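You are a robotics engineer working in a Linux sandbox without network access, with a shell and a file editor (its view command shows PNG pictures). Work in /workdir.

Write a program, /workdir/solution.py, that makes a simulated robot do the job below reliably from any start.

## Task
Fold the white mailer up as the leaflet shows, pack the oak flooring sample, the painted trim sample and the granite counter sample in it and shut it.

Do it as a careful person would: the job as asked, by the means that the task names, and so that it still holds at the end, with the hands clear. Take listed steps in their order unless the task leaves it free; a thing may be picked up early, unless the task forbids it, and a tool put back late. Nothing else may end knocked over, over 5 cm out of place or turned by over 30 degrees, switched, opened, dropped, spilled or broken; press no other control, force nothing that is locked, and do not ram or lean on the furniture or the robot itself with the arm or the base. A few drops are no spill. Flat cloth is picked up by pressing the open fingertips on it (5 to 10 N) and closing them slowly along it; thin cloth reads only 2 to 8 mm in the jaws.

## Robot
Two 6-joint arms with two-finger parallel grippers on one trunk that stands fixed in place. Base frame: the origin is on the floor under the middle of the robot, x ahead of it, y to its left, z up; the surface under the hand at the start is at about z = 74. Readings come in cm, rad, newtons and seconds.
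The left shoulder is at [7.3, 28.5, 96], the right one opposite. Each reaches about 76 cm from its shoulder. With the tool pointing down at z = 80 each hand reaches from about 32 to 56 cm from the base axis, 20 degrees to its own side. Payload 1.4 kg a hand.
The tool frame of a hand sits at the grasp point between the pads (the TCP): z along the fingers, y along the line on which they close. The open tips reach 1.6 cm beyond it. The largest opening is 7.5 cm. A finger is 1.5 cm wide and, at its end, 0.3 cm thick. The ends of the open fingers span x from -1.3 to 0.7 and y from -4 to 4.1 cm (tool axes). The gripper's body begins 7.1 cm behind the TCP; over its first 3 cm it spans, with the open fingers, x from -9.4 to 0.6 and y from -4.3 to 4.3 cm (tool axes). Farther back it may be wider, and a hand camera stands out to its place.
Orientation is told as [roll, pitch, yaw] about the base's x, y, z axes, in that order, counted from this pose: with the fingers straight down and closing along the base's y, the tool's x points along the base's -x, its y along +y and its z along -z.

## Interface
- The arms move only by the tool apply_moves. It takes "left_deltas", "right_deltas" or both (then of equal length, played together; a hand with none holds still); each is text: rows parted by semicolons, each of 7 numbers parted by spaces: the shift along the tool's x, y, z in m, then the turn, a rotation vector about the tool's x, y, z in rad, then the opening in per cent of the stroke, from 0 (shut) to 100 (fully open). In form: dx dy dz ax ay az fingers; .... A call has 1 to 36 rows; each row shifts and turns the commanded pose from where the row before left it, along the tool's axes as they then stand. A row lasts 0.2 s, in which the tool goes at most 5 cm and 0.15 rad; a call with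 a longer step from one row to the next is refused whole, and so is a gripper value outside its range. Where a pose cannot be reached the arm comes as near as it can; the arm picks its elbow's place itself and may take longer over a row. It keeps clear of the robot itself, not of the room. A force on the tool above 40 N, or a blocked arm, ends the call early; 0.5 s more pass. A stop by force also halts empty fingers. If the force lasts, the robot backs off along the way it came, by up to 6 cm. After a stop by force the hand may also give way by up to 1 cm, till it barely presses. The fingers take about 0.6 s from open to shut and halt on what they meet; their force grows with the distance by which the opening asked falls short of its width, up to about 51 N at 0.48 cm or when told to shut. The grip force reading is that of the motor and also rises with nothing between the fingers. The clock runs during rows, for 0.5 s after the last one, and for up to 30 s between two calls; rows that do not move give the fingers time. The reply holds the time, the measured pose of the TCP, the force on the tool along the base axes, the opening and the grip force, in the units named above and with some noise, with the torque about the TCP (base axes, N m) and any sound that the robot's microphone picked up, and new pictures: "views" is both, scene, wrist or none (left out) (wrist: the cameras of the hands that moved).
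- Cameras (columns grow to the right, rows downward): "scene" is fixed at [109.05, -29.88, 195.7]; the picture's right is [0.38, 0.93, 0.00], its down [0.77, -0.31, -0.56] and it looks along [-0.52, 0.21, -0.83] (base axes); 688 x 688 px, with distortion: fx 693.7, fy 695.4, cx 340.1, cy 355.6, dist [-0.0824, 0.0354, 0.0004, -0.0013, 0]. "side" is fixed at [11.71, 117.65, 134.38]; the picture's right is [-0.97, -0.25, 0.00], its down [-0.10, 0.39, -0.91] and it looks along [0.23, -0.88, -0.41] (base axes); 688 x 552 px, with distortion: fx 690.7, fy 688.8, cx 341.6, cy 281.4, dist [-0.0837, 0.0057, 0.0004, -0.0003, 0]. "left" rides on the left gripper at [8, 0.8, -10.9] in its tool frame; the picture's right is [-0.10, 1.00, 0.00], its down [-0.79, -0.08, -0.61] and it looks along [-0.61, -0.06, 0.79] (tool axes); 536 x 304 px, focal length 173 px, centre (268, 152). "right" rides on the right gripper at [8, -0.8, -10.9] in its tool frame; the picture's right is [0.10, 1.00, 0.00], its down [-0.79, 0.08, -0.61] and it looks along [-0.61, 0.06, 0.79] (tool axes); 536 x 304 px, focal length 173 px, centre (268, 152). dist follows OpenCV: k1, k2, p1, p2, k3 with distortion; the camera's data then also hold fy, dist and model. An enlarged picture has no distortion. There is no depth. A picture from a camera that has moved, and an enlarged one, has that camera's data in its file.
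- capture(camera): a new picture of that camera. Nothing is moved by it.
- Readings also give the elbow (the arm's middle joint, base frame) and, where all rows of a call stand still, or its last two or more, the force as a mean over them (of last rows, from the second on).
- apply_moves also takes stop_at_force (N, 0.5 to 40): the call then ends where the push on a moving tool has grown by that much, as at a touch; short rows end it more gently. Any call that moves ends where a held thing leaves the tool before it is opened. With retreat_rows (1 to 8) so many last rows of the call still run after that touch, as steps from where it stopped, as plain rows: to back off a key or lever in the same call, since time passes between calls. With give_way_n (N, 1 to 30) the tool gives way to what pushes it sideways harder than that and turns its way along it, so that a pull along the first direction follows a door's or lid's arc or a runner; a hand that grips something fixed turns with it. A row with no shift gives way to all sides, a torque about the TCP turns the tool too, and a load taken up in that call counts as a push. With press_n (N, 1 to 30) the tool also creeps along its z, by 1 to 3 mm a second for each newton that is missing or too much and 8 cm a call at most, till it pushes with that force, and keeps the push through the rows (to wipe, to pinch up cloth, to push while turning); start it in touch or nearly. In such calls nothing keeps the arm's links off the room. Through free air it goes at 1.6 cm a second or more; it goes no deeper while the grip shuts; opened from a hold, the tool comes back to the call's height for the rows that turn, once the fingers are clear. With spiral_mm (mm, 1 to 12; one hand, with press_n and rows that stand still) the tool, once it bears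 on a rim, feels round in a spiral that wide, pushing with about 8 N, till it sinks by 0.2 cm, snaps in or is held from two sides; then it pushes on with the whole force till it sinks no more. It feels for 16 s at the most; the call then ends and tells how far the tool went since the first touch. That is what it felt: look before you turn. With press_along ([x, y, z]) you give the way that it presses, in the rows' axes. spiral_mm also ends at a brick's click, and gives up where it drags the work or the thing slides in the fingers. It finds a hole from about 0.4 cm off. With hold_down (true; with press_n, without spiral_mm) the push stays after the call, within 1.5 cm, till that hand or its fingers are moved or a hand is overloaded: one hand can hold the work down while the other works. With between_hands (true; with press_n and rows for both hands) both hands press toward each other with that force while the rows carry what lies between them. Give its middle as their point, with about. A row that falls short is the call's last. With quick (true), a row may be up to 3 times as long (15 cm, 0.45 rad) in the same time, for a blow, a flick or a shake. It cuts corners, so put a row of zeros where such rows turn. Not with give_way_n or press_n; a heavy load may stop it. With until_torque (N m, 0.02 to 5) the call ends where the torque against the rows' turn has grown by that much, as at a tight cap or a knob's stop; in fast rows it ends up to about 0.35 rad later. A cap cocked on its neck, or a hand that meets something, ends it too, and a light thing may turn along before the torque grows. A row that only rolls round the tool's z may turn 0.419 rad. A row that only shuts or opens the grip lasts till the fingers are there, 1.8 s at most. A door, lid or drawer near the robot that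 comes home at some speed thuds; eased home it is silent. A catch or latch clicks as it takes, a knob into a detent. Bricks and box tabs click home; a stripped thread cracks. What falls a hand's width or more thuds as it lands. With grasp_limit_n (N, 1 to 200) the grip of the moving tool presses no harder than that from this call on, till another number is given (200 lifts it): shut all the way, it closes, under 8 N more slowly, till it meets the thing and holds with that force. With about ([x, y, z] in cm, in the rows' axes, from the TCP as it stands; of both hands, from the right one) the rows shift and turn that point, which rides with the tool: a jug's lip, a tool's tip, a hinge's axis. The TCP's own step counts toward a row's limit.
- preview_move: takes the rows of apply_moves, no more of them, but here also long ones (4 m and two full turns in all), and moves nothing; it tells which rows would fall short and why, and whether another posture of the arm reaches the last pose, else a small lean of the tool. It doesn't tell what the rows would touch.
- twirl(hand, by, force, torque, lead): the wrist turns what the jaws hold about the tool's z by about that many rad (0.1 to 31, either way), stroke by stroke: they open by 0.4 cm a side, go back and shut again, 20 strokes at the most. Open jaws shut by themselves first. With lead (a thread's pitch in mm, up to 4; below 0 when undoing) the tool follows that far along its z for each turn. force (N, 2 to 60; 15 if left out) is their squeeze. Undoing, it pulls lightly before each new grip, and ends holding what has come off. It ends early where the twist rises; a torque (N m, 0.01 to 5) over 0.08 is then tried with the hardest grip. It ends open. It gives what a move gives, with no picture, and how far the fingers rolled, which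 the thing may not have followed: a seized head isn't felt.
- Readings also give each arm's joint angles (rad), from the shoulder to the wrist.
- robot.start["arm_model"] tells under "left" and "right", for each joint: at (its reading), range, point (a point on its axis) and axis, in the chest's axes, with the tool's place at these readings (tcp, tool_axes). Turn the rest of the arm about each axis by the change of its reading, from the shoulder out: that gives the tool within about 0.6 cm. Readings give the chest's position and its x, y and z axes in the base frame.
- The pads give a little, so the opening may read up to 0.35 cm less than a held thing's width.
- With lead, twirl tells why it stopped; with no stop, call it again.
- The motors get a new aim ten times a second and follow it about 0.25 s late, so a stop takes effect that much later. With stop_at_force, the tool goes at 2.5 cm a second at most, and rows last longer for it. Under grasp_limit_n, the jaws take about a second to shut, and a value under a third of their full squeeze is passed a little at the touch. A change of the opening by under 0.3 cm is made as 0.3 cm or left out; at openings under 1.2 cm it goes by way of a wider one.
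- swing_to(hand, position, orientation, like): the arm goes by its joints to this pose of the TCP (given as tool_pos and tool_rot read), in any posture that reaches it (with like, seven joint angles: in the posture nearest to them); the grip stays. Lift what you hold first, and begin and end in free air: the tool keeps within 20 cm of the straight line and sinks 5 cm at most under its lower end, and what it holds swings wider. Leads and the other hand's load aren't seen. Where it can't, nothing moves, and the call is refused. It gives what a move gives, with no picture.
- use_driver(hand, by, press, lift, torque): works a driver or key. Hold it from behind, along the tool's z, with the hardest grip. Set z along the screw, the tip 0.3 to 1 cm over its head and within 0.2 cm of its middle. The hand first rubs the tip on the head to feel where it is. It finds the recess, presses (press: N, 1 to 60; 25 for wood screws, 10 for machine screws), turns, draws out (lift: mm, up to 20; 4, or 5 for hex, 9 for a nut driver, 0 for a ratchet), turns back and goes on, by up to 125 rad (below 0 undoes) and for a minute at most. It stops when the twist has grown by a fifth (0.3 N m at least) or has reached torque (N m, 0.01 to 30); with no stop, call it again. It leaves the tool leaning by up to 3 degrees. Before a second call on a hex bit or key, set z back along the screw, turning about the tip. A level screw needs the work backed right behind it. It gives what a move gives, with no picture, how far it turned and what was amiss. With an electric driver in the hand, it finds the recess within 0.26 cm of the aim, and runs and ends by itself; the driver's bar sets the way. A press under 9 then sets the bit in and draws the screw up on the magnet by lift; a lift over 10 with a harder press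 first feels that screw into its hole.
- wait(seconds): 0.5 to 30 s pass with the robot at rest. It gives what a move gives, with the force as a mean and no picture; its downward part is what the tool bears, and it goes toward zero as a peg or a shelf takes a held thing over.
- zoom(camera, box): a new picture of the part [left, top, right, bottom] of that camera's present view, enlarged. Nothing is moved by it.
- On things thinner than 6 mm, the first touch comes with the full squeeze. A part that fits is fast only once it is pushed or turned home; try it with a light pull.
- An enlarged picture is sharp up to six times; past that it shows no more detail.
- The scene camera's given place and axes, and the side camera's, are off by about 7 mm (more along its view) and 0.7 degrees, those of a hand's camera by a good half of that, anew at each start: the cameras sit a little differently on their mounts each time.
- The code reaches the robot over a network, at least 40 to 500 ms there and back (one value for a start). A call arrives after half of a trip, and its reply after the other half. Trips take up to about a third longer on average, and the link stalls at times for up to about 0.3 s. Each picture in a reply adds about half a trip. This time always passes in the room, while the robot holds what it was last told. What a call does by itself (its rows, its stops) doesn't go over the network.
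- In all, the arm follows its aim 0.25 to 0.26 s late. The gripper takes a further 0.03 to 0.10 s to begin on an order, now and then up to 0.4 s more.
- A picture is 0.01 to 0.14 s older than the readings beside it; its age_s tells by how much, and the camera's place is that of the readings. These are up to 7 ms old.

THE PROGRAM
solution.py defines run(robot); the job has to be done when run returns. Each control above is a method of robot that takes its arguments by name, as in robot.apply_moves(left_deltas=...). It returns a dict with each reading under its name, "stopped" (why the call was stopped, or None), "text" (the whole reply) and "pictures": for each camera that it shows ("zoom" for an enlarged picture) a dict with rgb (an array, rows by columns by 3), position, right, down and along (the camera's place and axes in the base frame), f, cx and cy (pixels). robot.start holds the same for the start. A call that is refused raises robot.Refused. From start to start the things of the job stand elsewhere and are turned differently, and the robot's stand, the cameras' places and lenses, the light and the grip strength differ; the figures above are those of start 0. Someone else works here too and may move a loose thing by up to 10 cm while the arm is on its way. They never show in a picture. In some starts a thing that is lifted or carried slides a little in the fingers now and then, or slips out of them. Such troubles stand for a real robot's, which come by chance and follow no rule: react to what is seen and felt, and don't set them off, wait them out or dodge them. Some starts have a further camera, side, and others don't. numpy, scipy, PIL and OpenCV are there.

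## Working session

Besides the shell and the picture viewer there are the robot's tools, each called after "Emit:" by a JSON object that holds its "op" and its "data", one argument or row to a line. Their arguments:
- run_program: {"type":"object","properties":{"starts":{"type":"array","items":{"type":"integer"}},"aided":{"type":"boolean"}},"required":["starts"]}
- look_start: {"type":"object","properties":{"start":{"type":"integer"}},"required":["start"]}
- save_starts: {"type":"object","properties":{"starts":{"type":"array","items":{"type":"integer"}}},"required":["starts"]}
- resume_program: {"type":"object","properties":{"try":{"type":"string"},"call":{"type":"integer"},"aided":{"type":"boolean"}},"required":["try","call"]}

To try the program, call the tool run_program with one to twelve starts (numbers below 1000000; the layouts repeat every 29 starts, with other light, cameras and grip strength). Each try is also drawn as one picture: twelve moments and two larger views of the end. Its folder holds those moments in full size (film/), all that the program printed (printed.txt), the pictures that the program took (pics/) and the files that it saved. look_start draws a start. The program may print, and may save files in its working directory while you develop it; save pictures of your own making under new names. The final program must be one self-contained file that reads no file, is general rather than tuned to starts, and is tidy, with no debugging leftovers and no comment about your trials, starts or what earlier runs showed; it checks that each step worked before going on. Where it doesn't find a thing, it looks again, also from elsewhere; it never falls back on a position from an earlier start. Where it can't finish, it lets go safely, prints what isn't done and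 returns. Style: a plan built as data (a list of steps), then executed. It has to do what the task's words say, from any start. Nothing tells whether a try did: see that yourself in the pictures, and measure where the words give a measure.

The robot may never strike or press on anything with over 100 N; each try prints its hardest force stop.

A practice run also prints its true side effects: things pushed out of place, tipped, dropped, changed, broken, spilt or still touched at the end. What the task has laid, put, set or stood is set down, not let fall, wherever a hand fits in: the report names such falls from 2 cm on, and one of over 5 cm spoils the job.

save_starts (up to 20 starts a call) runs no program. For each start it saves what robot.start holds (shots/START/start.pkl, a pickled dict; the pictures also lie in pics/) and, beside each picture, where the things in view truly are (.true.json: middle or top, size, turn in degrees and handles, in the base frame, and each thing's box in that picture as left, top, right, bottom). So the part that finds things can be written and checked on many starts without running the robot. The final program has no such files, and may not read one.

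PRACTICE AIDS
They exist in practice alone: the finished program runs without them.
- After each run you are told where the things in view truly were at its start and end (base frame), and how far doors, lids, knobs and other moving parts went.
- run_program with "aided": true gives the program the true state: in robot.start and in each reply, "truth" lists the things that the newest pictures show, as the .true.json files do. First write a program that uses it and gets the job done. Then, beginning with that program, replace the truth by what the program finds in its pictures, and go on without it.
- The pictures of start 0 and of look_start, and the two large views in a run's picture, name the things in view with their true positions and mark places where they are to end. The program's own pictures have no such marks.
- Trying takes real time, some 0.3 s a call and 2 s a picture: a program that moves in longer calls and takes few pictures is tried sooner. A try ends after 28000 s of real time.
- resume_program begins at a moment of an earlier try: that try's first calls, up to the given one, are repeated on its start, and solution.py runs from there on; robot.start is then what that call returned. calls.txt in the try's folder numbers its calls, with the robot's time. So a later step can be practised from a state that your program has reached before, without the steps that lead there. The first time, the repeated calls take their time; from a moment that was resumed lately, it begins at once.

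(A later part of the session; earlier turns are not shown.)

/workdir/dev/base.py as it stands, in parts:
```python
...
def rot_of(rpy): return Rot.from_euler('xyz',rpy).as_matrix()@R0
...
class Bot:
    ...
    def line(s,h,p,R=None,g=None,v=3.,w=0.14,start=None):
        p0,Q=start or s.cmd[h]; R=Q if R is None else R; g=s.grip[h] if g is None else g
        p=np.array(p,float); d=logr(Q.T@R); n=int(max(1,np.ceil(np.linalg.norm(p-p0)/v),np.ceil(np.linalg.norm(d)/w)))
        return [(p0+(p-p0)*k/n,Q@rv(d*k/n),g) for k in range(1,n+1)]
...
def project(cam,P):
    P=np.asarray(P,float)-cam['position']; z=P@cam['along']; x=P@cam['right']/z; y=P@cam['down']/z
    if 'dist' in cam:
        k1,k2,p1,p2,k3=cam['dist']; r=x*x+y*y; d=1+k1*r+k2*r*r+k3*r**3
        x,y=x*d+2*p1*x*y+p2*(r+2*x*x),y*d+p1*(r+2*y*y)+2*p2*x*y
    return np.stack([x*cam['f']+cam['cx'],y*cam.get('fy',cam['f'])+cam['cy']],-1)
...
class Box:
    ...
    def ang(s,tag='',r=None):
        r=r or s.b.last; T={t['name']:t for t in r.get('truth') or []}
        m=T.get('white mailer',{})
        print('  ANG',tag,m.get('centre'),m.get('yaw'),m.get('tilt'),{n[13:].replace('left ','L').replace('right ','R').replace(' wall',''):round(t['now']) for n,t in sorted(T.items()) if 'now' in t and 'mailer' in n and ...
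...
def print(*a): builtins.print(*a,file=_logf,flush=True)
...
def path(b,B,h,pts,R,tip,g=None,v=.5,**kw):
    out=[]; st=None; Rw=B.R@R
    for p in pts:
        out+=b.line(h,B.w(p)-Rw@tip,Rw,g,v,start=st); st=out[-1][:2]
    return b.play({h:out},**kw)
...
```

View /workdir/start0/pics/000_scene.png

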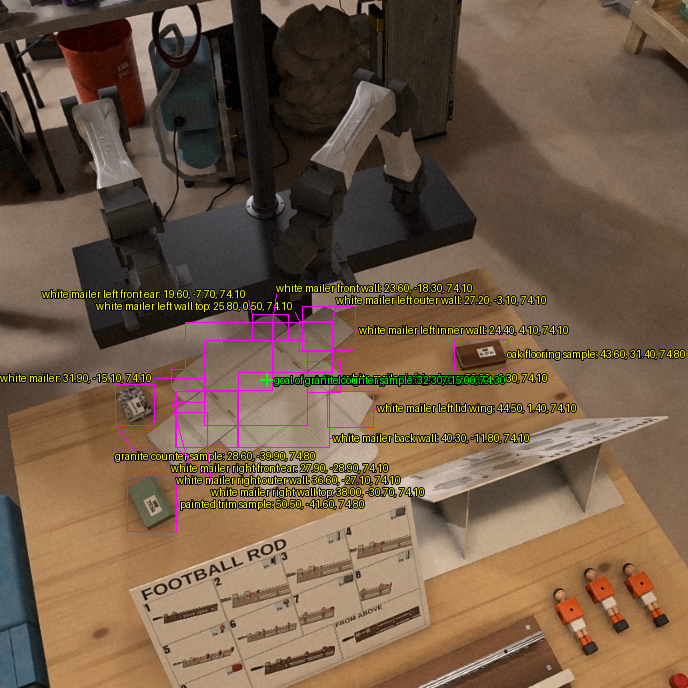

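View /workdir/pics/g.png

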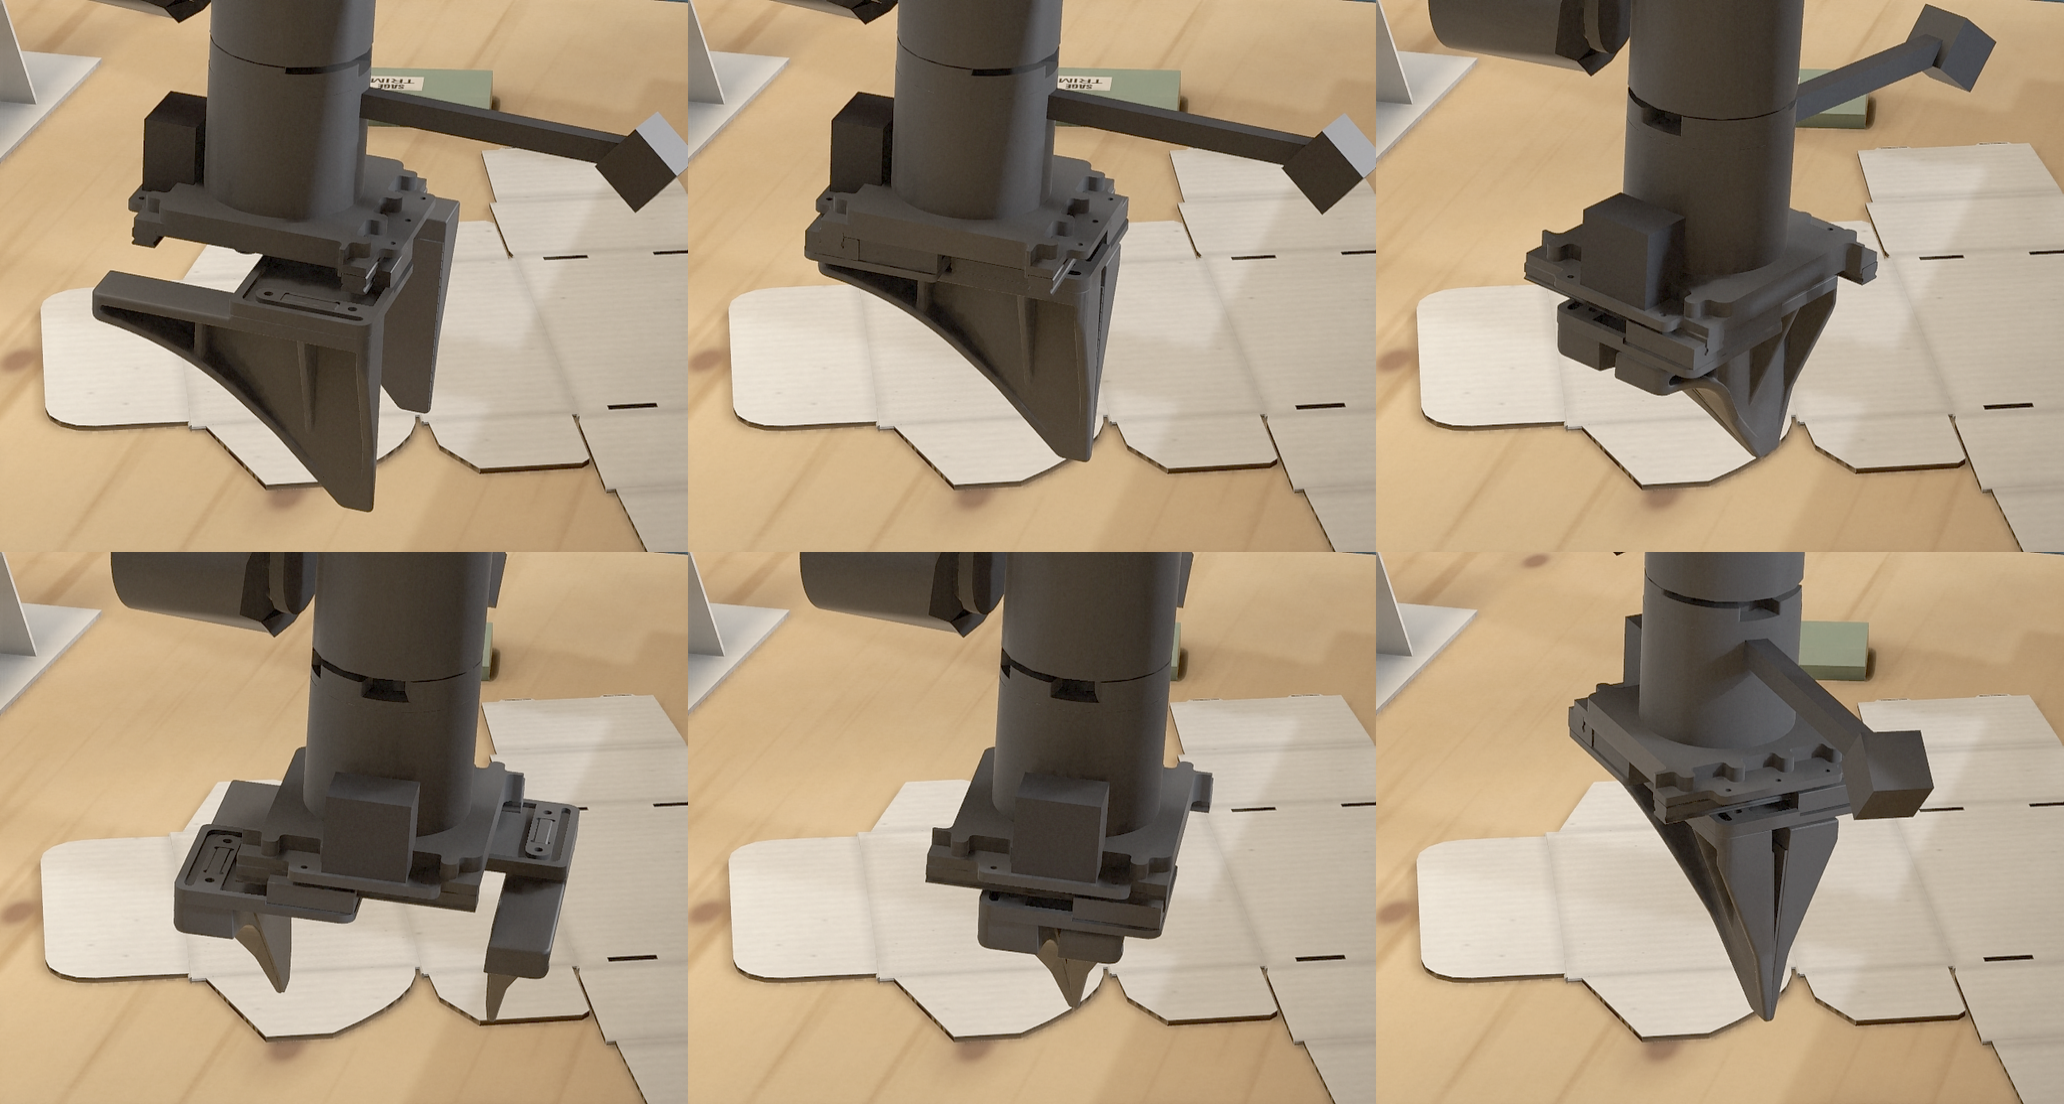

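```bash
cd /workdir; ls pics runs/004_start0 runs/004_start0/pics runs/009_start7 runs/009_start7/film; cat dev/lg.sh dev/mont.py; python -c "
import pickle,numpy as np
o=pickle.load(open('runs/004_start0/out.pkl','rb'))
print(type(o),len(o))
for x in (o if isinstance(o,list) else o.items()):
    print(type(x), [type(y) for y in x] if isinstance(x,(tuple,list)) else list(x.keys()))
"; cat shots/0/pics/*scene.true.json | head -c 5000
```

```text
pics:
a.png
g.png
l.png
m.png
m0.png
m1.png
m2.png
m_008.png
rect0.png

runs/004_start0:
calls.txt
film
film.png
out.pkl
pics
printed.txt
solution.py

runs/004_start0/pics:
000_left.json
000_left.png
000_right.json
000_right.png
000_scene.json
000_scene.png
000_side.json
000_side.png
003_zoom.json
003_zoom.png
007_zoom.json
007_zoom.png
011_zoom.json
011_zoom.png
014_zoom.json
014_zoom.png
018_zoom.json
018_zoom.png
022_zoom.json
022_zoom.png
023_left.json
023_left.png

runs/009_start7:
calls.txt
film
film.png
log.pkl
log.txt
pics
printed.txt
s00.png
s01.png
s02.png
s03.png
s04.png
s05.png
s06.png
s07.png
s08.png
s09.png
s10.png
solution.py

runs/009_start7/film:
00_0s.png
01_5s.png
02_5s.png
03_12s.png
04_18s.png
05_18s.png
06_24s.png
07_24s.png
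08_32s.png
09_38s.png
10_38s.png
11_41s.png
#!/bin/bash
# usage: lg.sh 008_start7
cat /workdir/runs/$1/log.txt | sed 's/ q \[[^]]*\]//; s/ p \[[^]]*\]//; s/ rerr \[[^]]*\]//' | cut -c1-200
import sys,glob,cv2,numpy as np
d=sorted(glob.glob('/workdir/runs/*'))[-1] if len(sys.argv)<2 or sys.argv[1]=='-' else '/workdir/runs/'+sys.argv[1]
pat=sys.argv[2] if len(sys.argv)>2 else 's[0-9]*.png'
nc=int(sys.argv[3]) if len(sys.argv)>3 else 4
W=int(sys.argv[4]) if len(sys.argv)>4 else 400
fs=sorted(sum((glob.glob(d+'/'+p) for p in pat.split(',')),[]))
ims=[]
for f in fs:
    im=cv2.imread(f); H=int(W*0.8); k=min(W/im.shape[1],H/im.shape[0]); im=cv2.resize(im,None,fx=k,fy=k,interpolation=cv2.INTER_AREA)
    im=(255*(im/255.)**0.8).astype('u1'); o=np.zeros((H,W,3),'u1'); o[:im.shape[0],:im.shape[1]]=im[:H,:W]
    cv2.putText(o,f.split('/')[-1][:-4],(3,16),0,0.55,(0,255,255),2); ims.append(o)
while len(ims)%nc: ims.append(ims[0]*0)
cv2.imwrite('/workdir/pics/m.png',np.vstack([np.hstack(ims[i:i+nc]) for i in range(0,len(ims),nc)])); print(d,len(fs))
<class 'list'> 7
<class 'tuple'> [<class 'dict'>, <class 'dict'>]
<class 'tuple'> [<class 'dict'>, <class 'dict'>]
<class 'tuple'> [<class 'dict'>, <class 'dict'>]
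<class 'tuple'> [<class 'dict'>, <class 'dict'>]
<class 'tuple'> [<class 'dict'>, <class 'dict'>]
<class 'tuple'> [<class 'dict'>, <class 'dict'>]
<class 'tuple'> [<class 'dict'>, <class 'dict'>]
{"time_s": 0.0, "things": [{"name": "white mailer", "centre": [31.9, -15.1, 74.1], "size": [18.6, 10.8, 0.3], "yaw": -69.0, "tilt": 0, "foot_top_z": [74.0, 74.3], "box": [204, 340, 307, 425]}, {"name": "oak flooring sample", "centre": [43.6, 31.4, 74.8], "size": [10.0, 5.4, 1.6], "yaw": 80.0, "tilt": 0, "foot_top_z": [74.0, 75.6], "box": [454, 339, 507, 371]}, {"name": "white mailer inside", "top": [32.3, -15.0, 74.3], "size": [14.2, 8.1], "yaw": -69.0}, {"name": "painted trim sample", "centre": [50.5, -41.6, 74.8], "size": [9.0, 5.4, 1.6], "yaw": 10.0, "tilt": 0, "foot_top_z": [74.0, 75.6], "box": [127, 475, 176, 531]}, {"name": "granite counter sample", "centre": [28.6, -39.9, 74.8], "size": [7.6, 5.0, 1.6], "yaw": 11.0, "tilt": 0, "foot_top_z": [74.0, 75.6], "box": [115, 384, 154, 425]}, {"name": "white mailer left wall top", "centre": [25.8, 0.5, 74.1], "moves": "turns", "axis": [0.93, 0.36, 0.0], "pivot": [25.9, 0.2, 74.1], "now": 0.0, "shut_open": [90.0, 0.0], "box": [299, 321, 333, 351]}, {"name": "white mailer left outer wall", "centre": [27.2, -3.1, 74.1], "moves": "turns", "axis": [0.93, 0.36, 0.0], "pivot": [28.5, -6.4, 74.1], "now": -0.0, "shut_open": [90.0, 0.0], "box": [273, 322, 332, 372]}, {"name": "white mailer left inner wall", "centre": [24.4, 4.1, 74.1], "handles": [[23.4, 6.6, 74.1]], "moves": "turns", "axis": [0.93, 0.36, 0.0], "pivot": [25.7, 0.8, 74.1], "now": 0.0, "shut_open": [90.0, 0.0], "box": [302, 306, 355, 350]}, {"name": "white mailer left front ear", "centre": [19.6, -7.7, 74.1], "handles": [[19.3, -5.9, 74.1]], "moves": "turns", "axis": [0.93, 0.36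, 0.0], "pivot": [20.2, -10.0, 74.1], "now": -0.0, "shut_open": [90.0, 0.0], "box": [252, 314, 288, 340]}, {"name": "white mailer left back ear", "centre": [36.0, -1.3, 74.1], "handles": [[35.0, 0.3, 74.1]], "moves": "turns", "axis": [0.93, 0.36, 0.0], "pivot": [37.0, -3.4, 74.1], "now": 0.0, "shut_open": [90.0, 0.0], "box": [307, 361, 340, 392]}, {"name": "white mailer right front ear", "centre": [27.9, -28.9, 74.1], "handles": [[28.9, -30.4, 74.1]], "moves": "turns", "axis": [-0.93, -0.36, 0.0], "pivot": [26.8, -26.8, 74.1], "now": -0.0, "shut_open": [90.0, 0.0], "box": [171, 369, 205, 402]}, {"name": "white mailer front wall", "centre": [23.6, -18.3, 74.1], "moves": "turns", "axis": [-0.36, 0.93, 0.0], "pivot": [26.9, -17.1, 74.1], "now": -0.0, "shut_open": [90.0, 0.0], "box": [185, 322, 272, 390]}, {"name": "white mailer back wall", "centre": [40.3, -11.8, 74.1], "moves": "turns", "axis": [0.36, -0.93, 0.0], "pivot": [36.9, -13.1, 74.1], "now": -0.0, "shut_open": [90.0, 0.0], "box": [238, 372, 329, 447]}, {"name": "white mailer left lid wing", "centre": [44.5, 1.4, 74.1], "handles": [[44.4, 4.4, 74.1]], "moves": "turns", "axis": [0.93, 0.36, 0.0], "pivot": [45.3, -1.1, 74.1], "now": 0.0, "shut_open": [90.0, 0.0], "box": [327, 391, 373, 427]}, {"name": "white mailer right outer wall", "centre": [36.6, -27.1, 74.1], "moves": "turns", "axis": [-0.93, -0.36, 0.0], "pivot": [35.3, -23.8, 74.1], "now": -0.0, "shut_open": [90.0, 0.0], "box": [176, 391, 237, 447]}, {"name": "white mailer right wall top", "centre": [38.0, -30.7, 74.1], "moves": "turns", "axis": [-0.93, -0.36, 0.0], "pivot": [37.9, -30.4, 74.1], "now": 0.0, "shut_open": [90.0, 0.0], "box": [175, 412, 207, 447]}]}
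```

```bash
cd /workdir; cat > /tmp/ov.py <<'E'
import pickle,numpy as np,cv2
exec(open('dev/base.py').read().split('np.set_printoptions')[0])
o=pickle.load(open('runs/004_start0/out.pkl','rb'))
ims=[]
for k,(plane) in ((0,'xz'),(3,'yz'),(1,'xz'),(5,'yz')):
    a,b=o[k]
    rd=a if 'left_tool_pos' in a else b; cam=b if rd is a else a
    if 'rgb' not in cam: cam=cam.get('pictures',cam); cam=cam.get('zoom',cam)
    p=np.array(rd['left_tool_pos']);R=rot_of(rd['left_tool_rot']); w=rd['left_gripper_width']
    im=cv2.resize((255*(cam['rgb'][...,::-1]/255.)**.6).astype('u1'),None,fx=1.4,fy=1.4)
    print(k,p,rd['left_tool_rot'],w,R.T@(np.array(cam['position'])-p))
    def P(x): return tuple(np.round(project(cam,p+R@np.array(x,float))*1.4).astype(int))
    v=R.T@(np.array(cam['position'])-p)
    if plane=='xz':
        y=np.sign(v[1])*(w/2+.2)
        for x in range(-10,11,2): cv2.line(im,P((x,y,1.6)),P((x,y,-14.4)),(0,255,0) if x else (0,0,255),1)
        for z in np.arange(1.6,-15,-2): cv2.line(im,P((-10,y,z)),P((10,y,z)),(0,255,0),1)
    else:
        x=.6 if v[0]>0 else -9.4
        for y in range(-6,7,2): cv2.line(im,P((x,y,1.6)),P((x,y,-14.4)),(0,255,0) if y else (0,0,255),1)
        for z in np.arange(1.6,-15,-2): cv2.line(im,P((x,-6,z)),P((x,6,z)),(0,255,0),1)
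    ims.append(im)
cv2.imwrite('pics/m.png',np.vstack([np.hstack(ims[:2]),np.hstack(ims[2:])]))
E
python /tmp/ov.py
```

```text
0 [36.02 22.1  86.05] [0.009, 0.0, 0.004] 7.49 [ 23.92760654  96.07756581 -47.46723599]
3 [35.98 22.01 85.9 ] [0.002, -0.002, 1.694] 7.49 [-97.99440935  12.42916533 -48.25934608]
1 [36.02 22.08 86.03] [0.004, 0.0, 0.0] 0.0 [ 24.31        95.76263493 -47.96733422]
5 [36.01 22.   85.81] [0.0, 0.003, -0.79] 0.0 [ 85.19405874  50.06121992 -48.31463562]
```

View /workdir/pics/m.png

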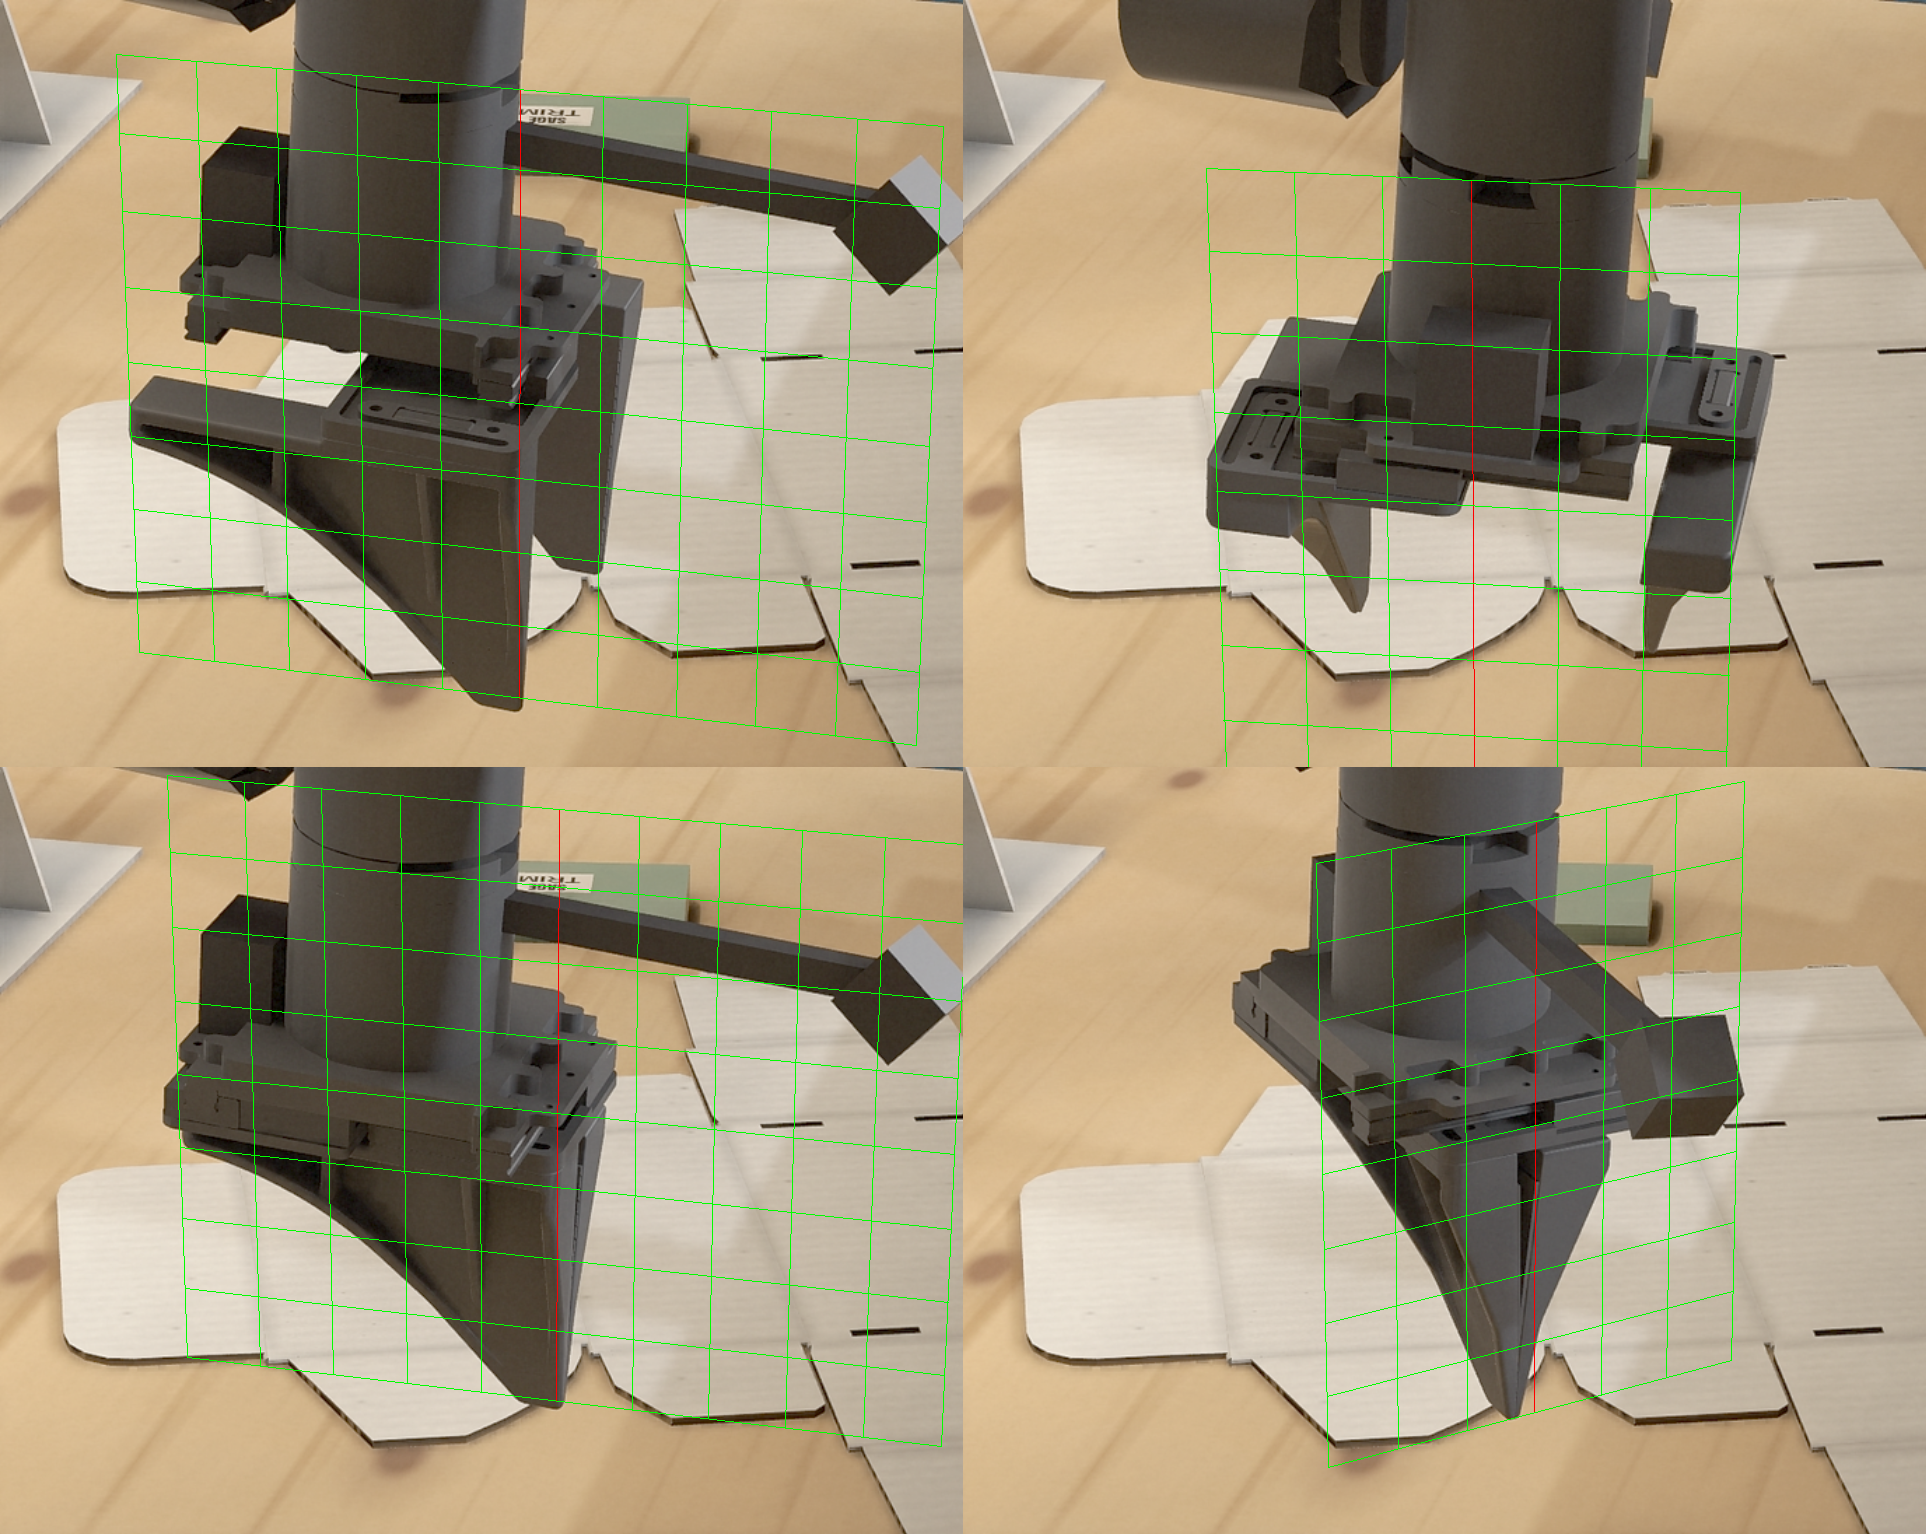

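```bash
cd /workdir
python - <<'E'
import os
os.environ['MUJOCO_GL']='egl'
try:
    import mujoco,time
    m=mujoco.MjModel.from_xml_string('<mujoco><worldbody><light pos="0 0 1"/><geom size=".1"/></worldbody></mujoco>')
    d=mujoco.MjData(m); r=mujoco.Renderer(m,240,320); mujoco.mj_forward(m,d); r.update_scene(d); t=time.time(); print(r.render().mean(),time.time()-t)
except Exception as e: print('fail',repr(e))
E
python - <<'E'
import pickle,numpy as np
np.set_printoptions(suppress=True,precision=1)
P=pickle.load(open('/workdir/runs/009_start3/prev.pkl','rb'))
print(len(P)); 
for x in P[:3]+P[60:62]:
    print(x[0],len(x[1]),x[1][0][0],x[1][-1][0],x[2][:400],x[4])
E
```

```text
fail AttributeError("'NoneType' object has no attribute 'eglQueryString'")
110
right 36 [ 36. -16.  84.] [  5.  -22.2  78.8] right hand would fall short: row 9, 10, 11, 12, 13, 14, 15, 16, 17, 18, 19, 20, 21, 22, 23, 24, 25, 26, 27, 28, 29, 30, 31, 32, 33, 34, 35, 36 (row 9: the arm would meet the robot's body; short by 0.9 cm and 0.0 rad; no clear posture reaches the last pose from here) {'left': 100.0, 'right': 100.0}
right 36 [ 36. -16.  84.] [  5.  -10.7  81.7] right hand would fall short: row 13, 14, 15, 16, 17, 18, 19, 20, 21, 22, 23, 24, 25, 26, 27, 28, 29, 30, 31, 32, 33, 34, 35, 36 (row 13: the arm would meet the robot's body; short by 0.6 cm and 0.0 rad; no clear posture reaches the last pose from here) {'left': 100.0, 'right': 100.0}
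right 36 [ 36. -16.  84.] [  5.  -12.1  82.2] right hand would fall short: row 10, 11, 12, 13, 14, 15, 16, 17, 18, 19, 20, 21, 22, 23, 24, 25, 26, 27, 28, 29, 30, 31, 32, 33, 34, 35, 36 (row 10: the arm would meet the robot's body; short by 0.4 cm and 0.0 rad; no clear posture reaches the last pose from here) {'left': 100.0, 'right': 100.0}
right 36 [ 34. -20.  82.] [34.7  8.  79.1] right hand would fall short: row 29, 30, 31, 32, 33, 34, 35, 36 (row 29: the arm would meet the other arm; short by 0.3 cm and 0.0 rad; no clear posture reaches the last pose from here; it does with the tool turned by [0.489, -0.087, -0.192] rad about the base axes) {'left': 0, 'right': 100.0}
right 36 [ 34. -20.  82.] [37.1  8.  84.9] right hand would fall short: row 18, 19, 20, 21, 22, 23, 24, 25, 26, 27, 28, 29, 30, 31, 32, 33, 34, 35, 36 (row 18: the arm would meet the other arm; short by 0.7 cm and 0.0 rad; no clear posture reaches the last pose from here) {'left': 0, 'right': 100.0}
```

```bash
cd /workdir; cat > /tmp/a.py <<'E'
import pickle,numpy as np,cv2
P=pickle.load(open('runs/009_start10/pics.pkl','rb'))
np.set_printoptions(suppress=True,precision=2)
ims=[]
for h,pic,q,pose,w in P:
    print(h,np.array(q),pose[0],w,[k for k in pic if k!='rgb'] if not ims else '')
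    ims.append(pic['rgb'][...,::-1])
cv2.imwrite('pics/m.png',np.vstack([np.hstack(ims[i:i+4]) for i in range(0,16,4)]))
E
python /tmp/a.py; cat rect0.py | head -30; sed -n '/^def run/,$p' runs/009_start10/solution.py | head -5
```

```text
right [0.42 0.52 0.   1.46 1.16 1.56 0.39] [ 38.11 -13.49  90.53] 7.49 ['position', 'right', 'down', 'along', 'f', 'cx', 'cy', 'age_s']
right [0.33 0.56 0.   1.68 0.91 1.56 0.3 ] [ 38.4  -17.41  84.05] 7.49 
right [-0.19  0.64  0.    1.8   0.74  1.39 -0.23] [ 38.77 -34.16  78.54] 7.49 
right [ 0.02  0.86  0.    1.38  0.89  1.38 -0.01] [ 46.52 -25.91  78.73] 7.49 
right [-0.14  0.75  0.    1.73  0.49  0.94 -0.2 ] [ 46.   -26.4   77.92] 0.0 
right [ 0.5   0.2   0.    2.4   0.45  1.4  -1.02] [ 28.37 -18.64  79.42] 7.49 
right [0.19 0.64 0.   1.87 0.58 1.28 0.16] [ 38.25 -18.26  77.6 ] 0.0 
right [0.29 0.58 0.   1.58 0.59 1.67 0.24] [ 49.51 -17.41  85.4 ] 3.01 
left [0.79 1.04 0.   0.56 1.54 1.58 0.81] [36.44 -5.25 90.84] 7.49 
left [0.81 1.22 0.   0.37 1.55 1.57 0.84] [37.15 -7.41 86.65] 7.49 
left [0.51 0.71 0.   1.69 0.64 1.41 0.57] [37.33  6.56 78.29] 7.49 
left [0.56 1.18 0.   0.78 1.06 1.41 0.61] [46.09 -1.24 78.8 ] 7.49 
left [0.5  0.81 0.   1.68 0.1  1.2  0.56] [45.31 -0.79 77.72] 0.0 
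left [ 1.06  0.84  0.    1.36  0.75  1.49 -0.38] [28.33 -9.84 79.84] 7.49 
left [0.76 1.03 0.   1.13 0.76 1.36 0.82] [37.96 -9.37 77.63] 0.0 
left [0.76 1.32 0.   0.29 1.25 1.67 0.79] [45.57 -9.77 83.26] 3.01 
import json,cv2,numpy as np
r='runs/003_start0/pics/005_zoom'
j=json.load(open(r+'.json')); im=cv2.imread(r+'.png')
S=24
a=np.radians(21.3); c=np.array([31.9,-15.1])
X,Y=np.meshgrid(np.arange(34,-16,-1/S),np.arange(27,-27,-1/S),indexing='ij')
P=np.stack([c[0]+X*np.cos(a)-Y*np.sin(a),c[1]+X*np.sin(a)+Y*np.cos(a),X*0+74.3],-1)-j['position']
z=P@j['along']; u=P@j['right']/z*j['f']+j['cx']; v=P@j['down']/z*j['f']+j['cy']
o=cv2.remap(im,u.astype('f4'),v.astype('f4'),cv2.INTER_CUBIC)
o=cv2.convertScaleAbs(o,alpha=1.5)
cv2.imwrite('pics/rect0.png',o)
def run(robot):
    b=Bot(robot); B=Box(b); L,Rr='left','right'; snap=Snap(robot,B); rad=np.radians
    key=min({25:(39.4,3.9),7:(36.2,-7.3),24:(41,3.7),3:(29.7,3.5),10:(38.4,-13.7)}.items(),key=lambda kv:np.linalg.norm(B.c[:2]-kv[1]))[0]
    Z=np.array([0,0,1.])
    def hold(h,p,lean):
```

View /workdir/pics/m.png

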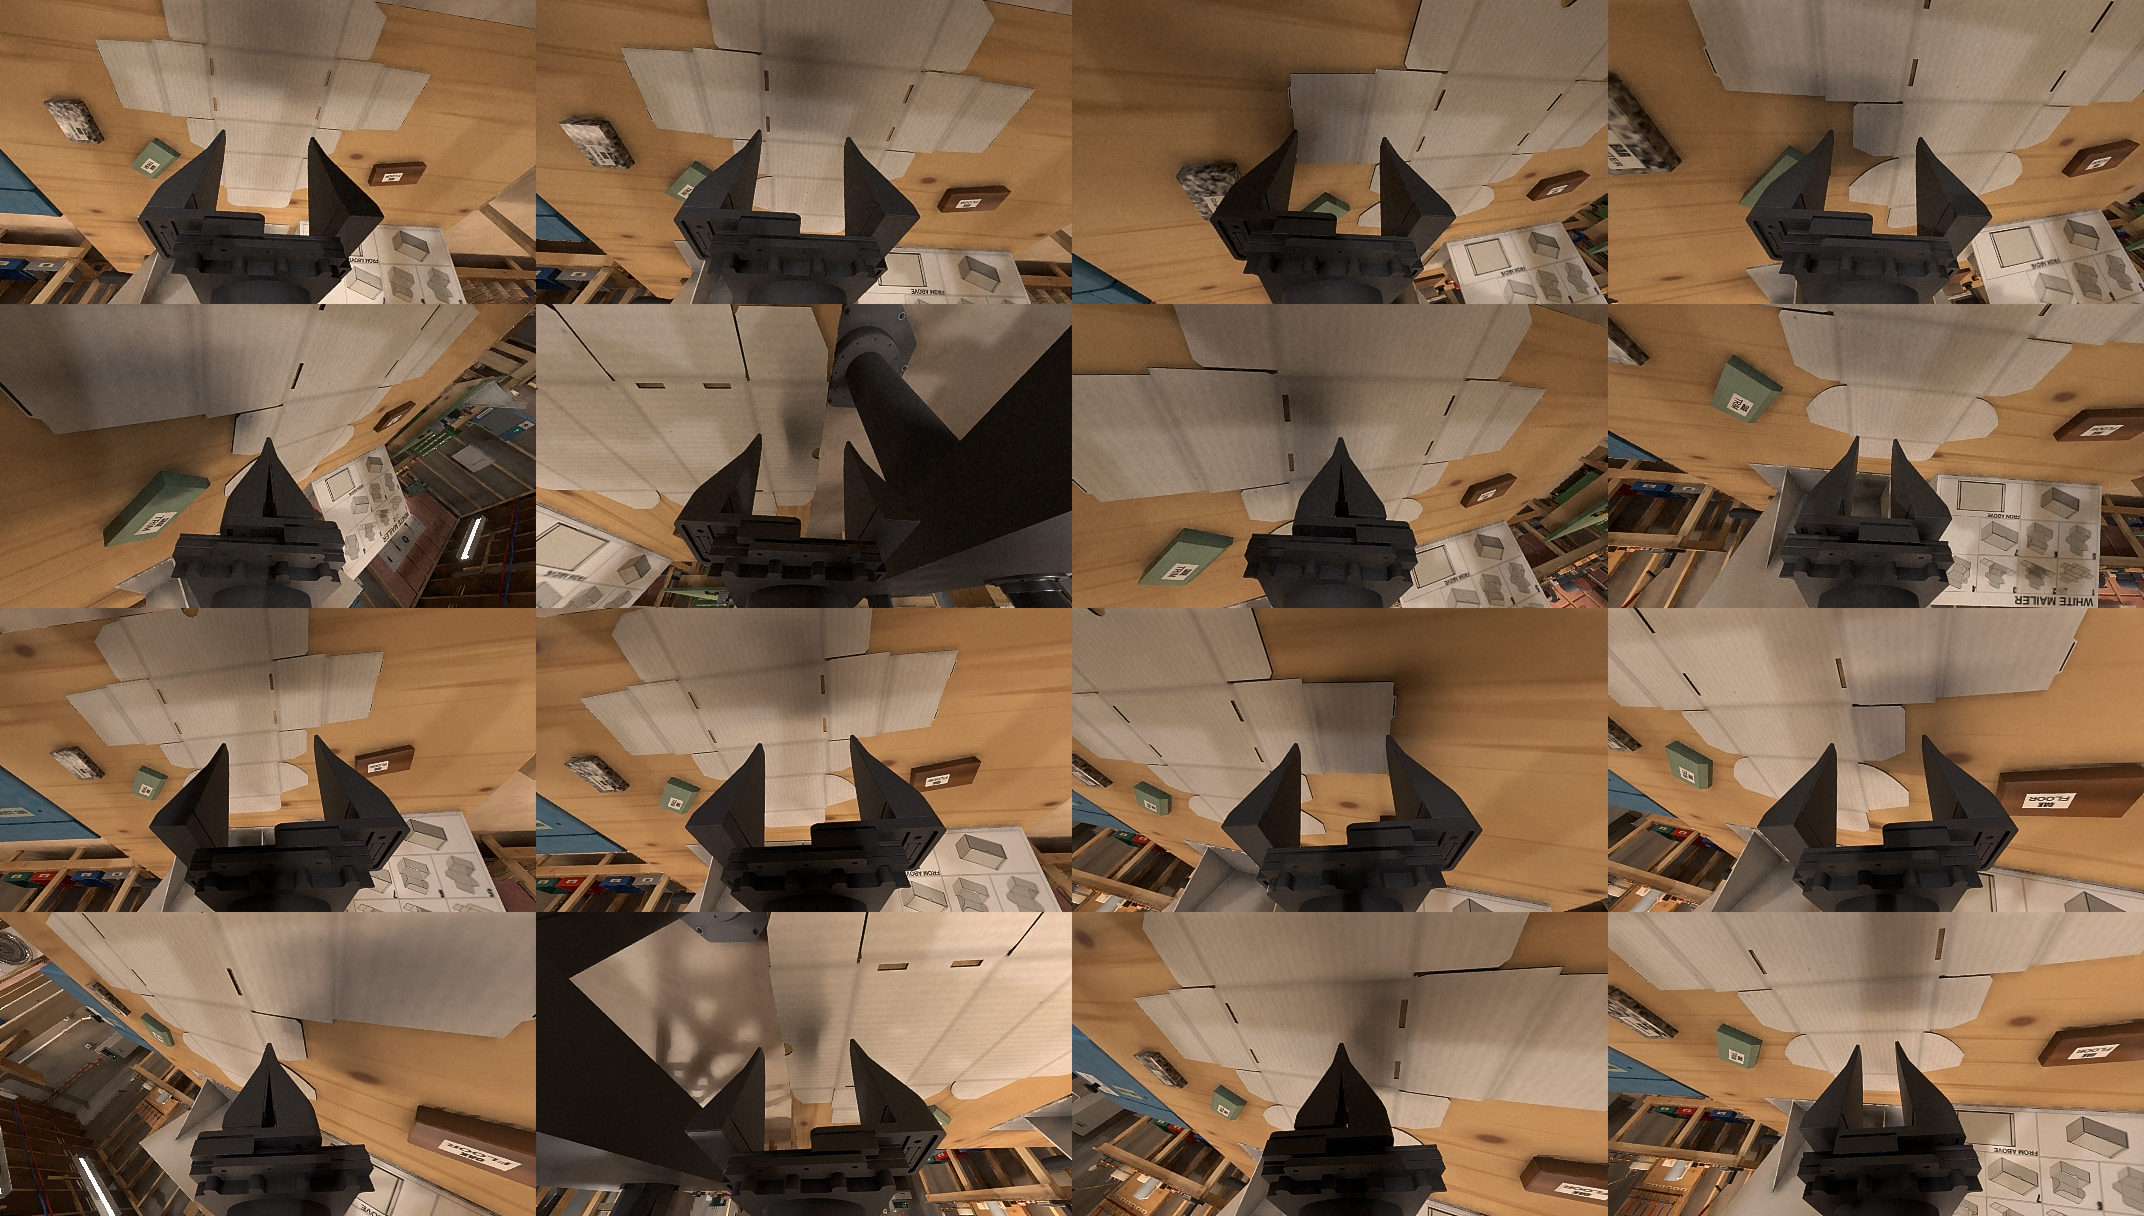

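```bash
cd /workdir; cat > dev/blank.py <<'E'
import numpy as np
from scipy.spatial.transform import Rotation as Rot
CARD=.3
def rv(v): return Rot.from_rotvec(v).as_matrix()
def mirror(half): return half+[(x,-y) for x,y in half[::-1]]
def panels():
    P={'floor':(None,(0,0),(0,0),[(-5.4,9.33),(5.4,9.33),(5.4,-9.33),(-5.4,-9.33)]),
       'front':('floor',(-5.4,0),(0,1),mirror([(-5.4,9),(-12.46,9)])),
       'back':('floor',(5.4,0),(0,-1),mirror([(5.4,9),(12.46,9)])),
       'lid':('back',(12.46,0),(0,-1),mirror([(12.46,8.2),(22.85,8.2)])),
       'tuck':('lid',(22.85,0),(0,-1),mirror([(22.85,7.65),(27.5,7.65),(28.45,7.4),(29.15,6.7),(29.4,5.75)]))}
    ear=[(5.75,9),(12.2,9),(12.15,11.5),(10.7,13.85),(6.1,13.85),(5.75,13.5)]
    for s,k in((1,'L'),(-1,'R')):
        for name,parent,y,poly in(('fear','front',9,[(-x,y) for x,y in ear]),('bear','back',9,ear),
            ('outer','floor',9.33,[(-5.55,9.33),(5.55,9.33),(5.55,16.43),(-5.55,16.43)]),
            ('top','outer'+k,16.43,[(-5.2,16.43),(5.2,16.43),(5.2,17.11),(-5.2,17.11)]),
            ('inner','top'+k,17.11,[(-5.15,17.11),(5.15,17.11),(4.85,23.8),(-4.85,23.8)]),
            ('wing','lid',8.2,[(12.85,8.2),(22.3,8.2),(20.2,14.25),(17.3,14.2),(15.5,13),(14,11.5),(13,9.5)])):
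            P[name+k]=(parent,(0,s*y),(s,0),[(x,s*y) for x,y in poly])
    return P
PANELS=panels()
def frames(ang):
    F={}
    for n,(par,o,ax,_) in PANELS.items():
        if par is None: F[n]=(np.eye(3),np.zeros(3)); continue
        R=rv(np.radians(ang.get(n,0))*np.array([*ax,0.])); o=np.array([*o,CARD/2]); Rp,tp=F[par]
        F[n]=(Rp@R,Rp@(o-R@o)+tp)
    return F
E
cat > /tmp/a.py <<'E'
import sys; sys.path.insert(0,'dev')
from blank import *
import cv2
im=cv2.imread('pics/rect0.png'); k=1.6; im=cv2.resize(im,None,fx=k,fy=k,interpolation=cv2.INTER_CUBIC)
for n,(a,b,c,p) in PANELS.items():
    p=np.array(p); q=np.c_[693-p[:,1]*24,837-p[:,0]*24]*k
    for x in q: cv2.circle(im,tuple(np.round(x).astype(int)),2,(0,0,255),-1)
cv2.imwrite('pics/m.png',im[150:1900,100:2100])
E
python /tmp/a.py
```

```text
(no output)
```

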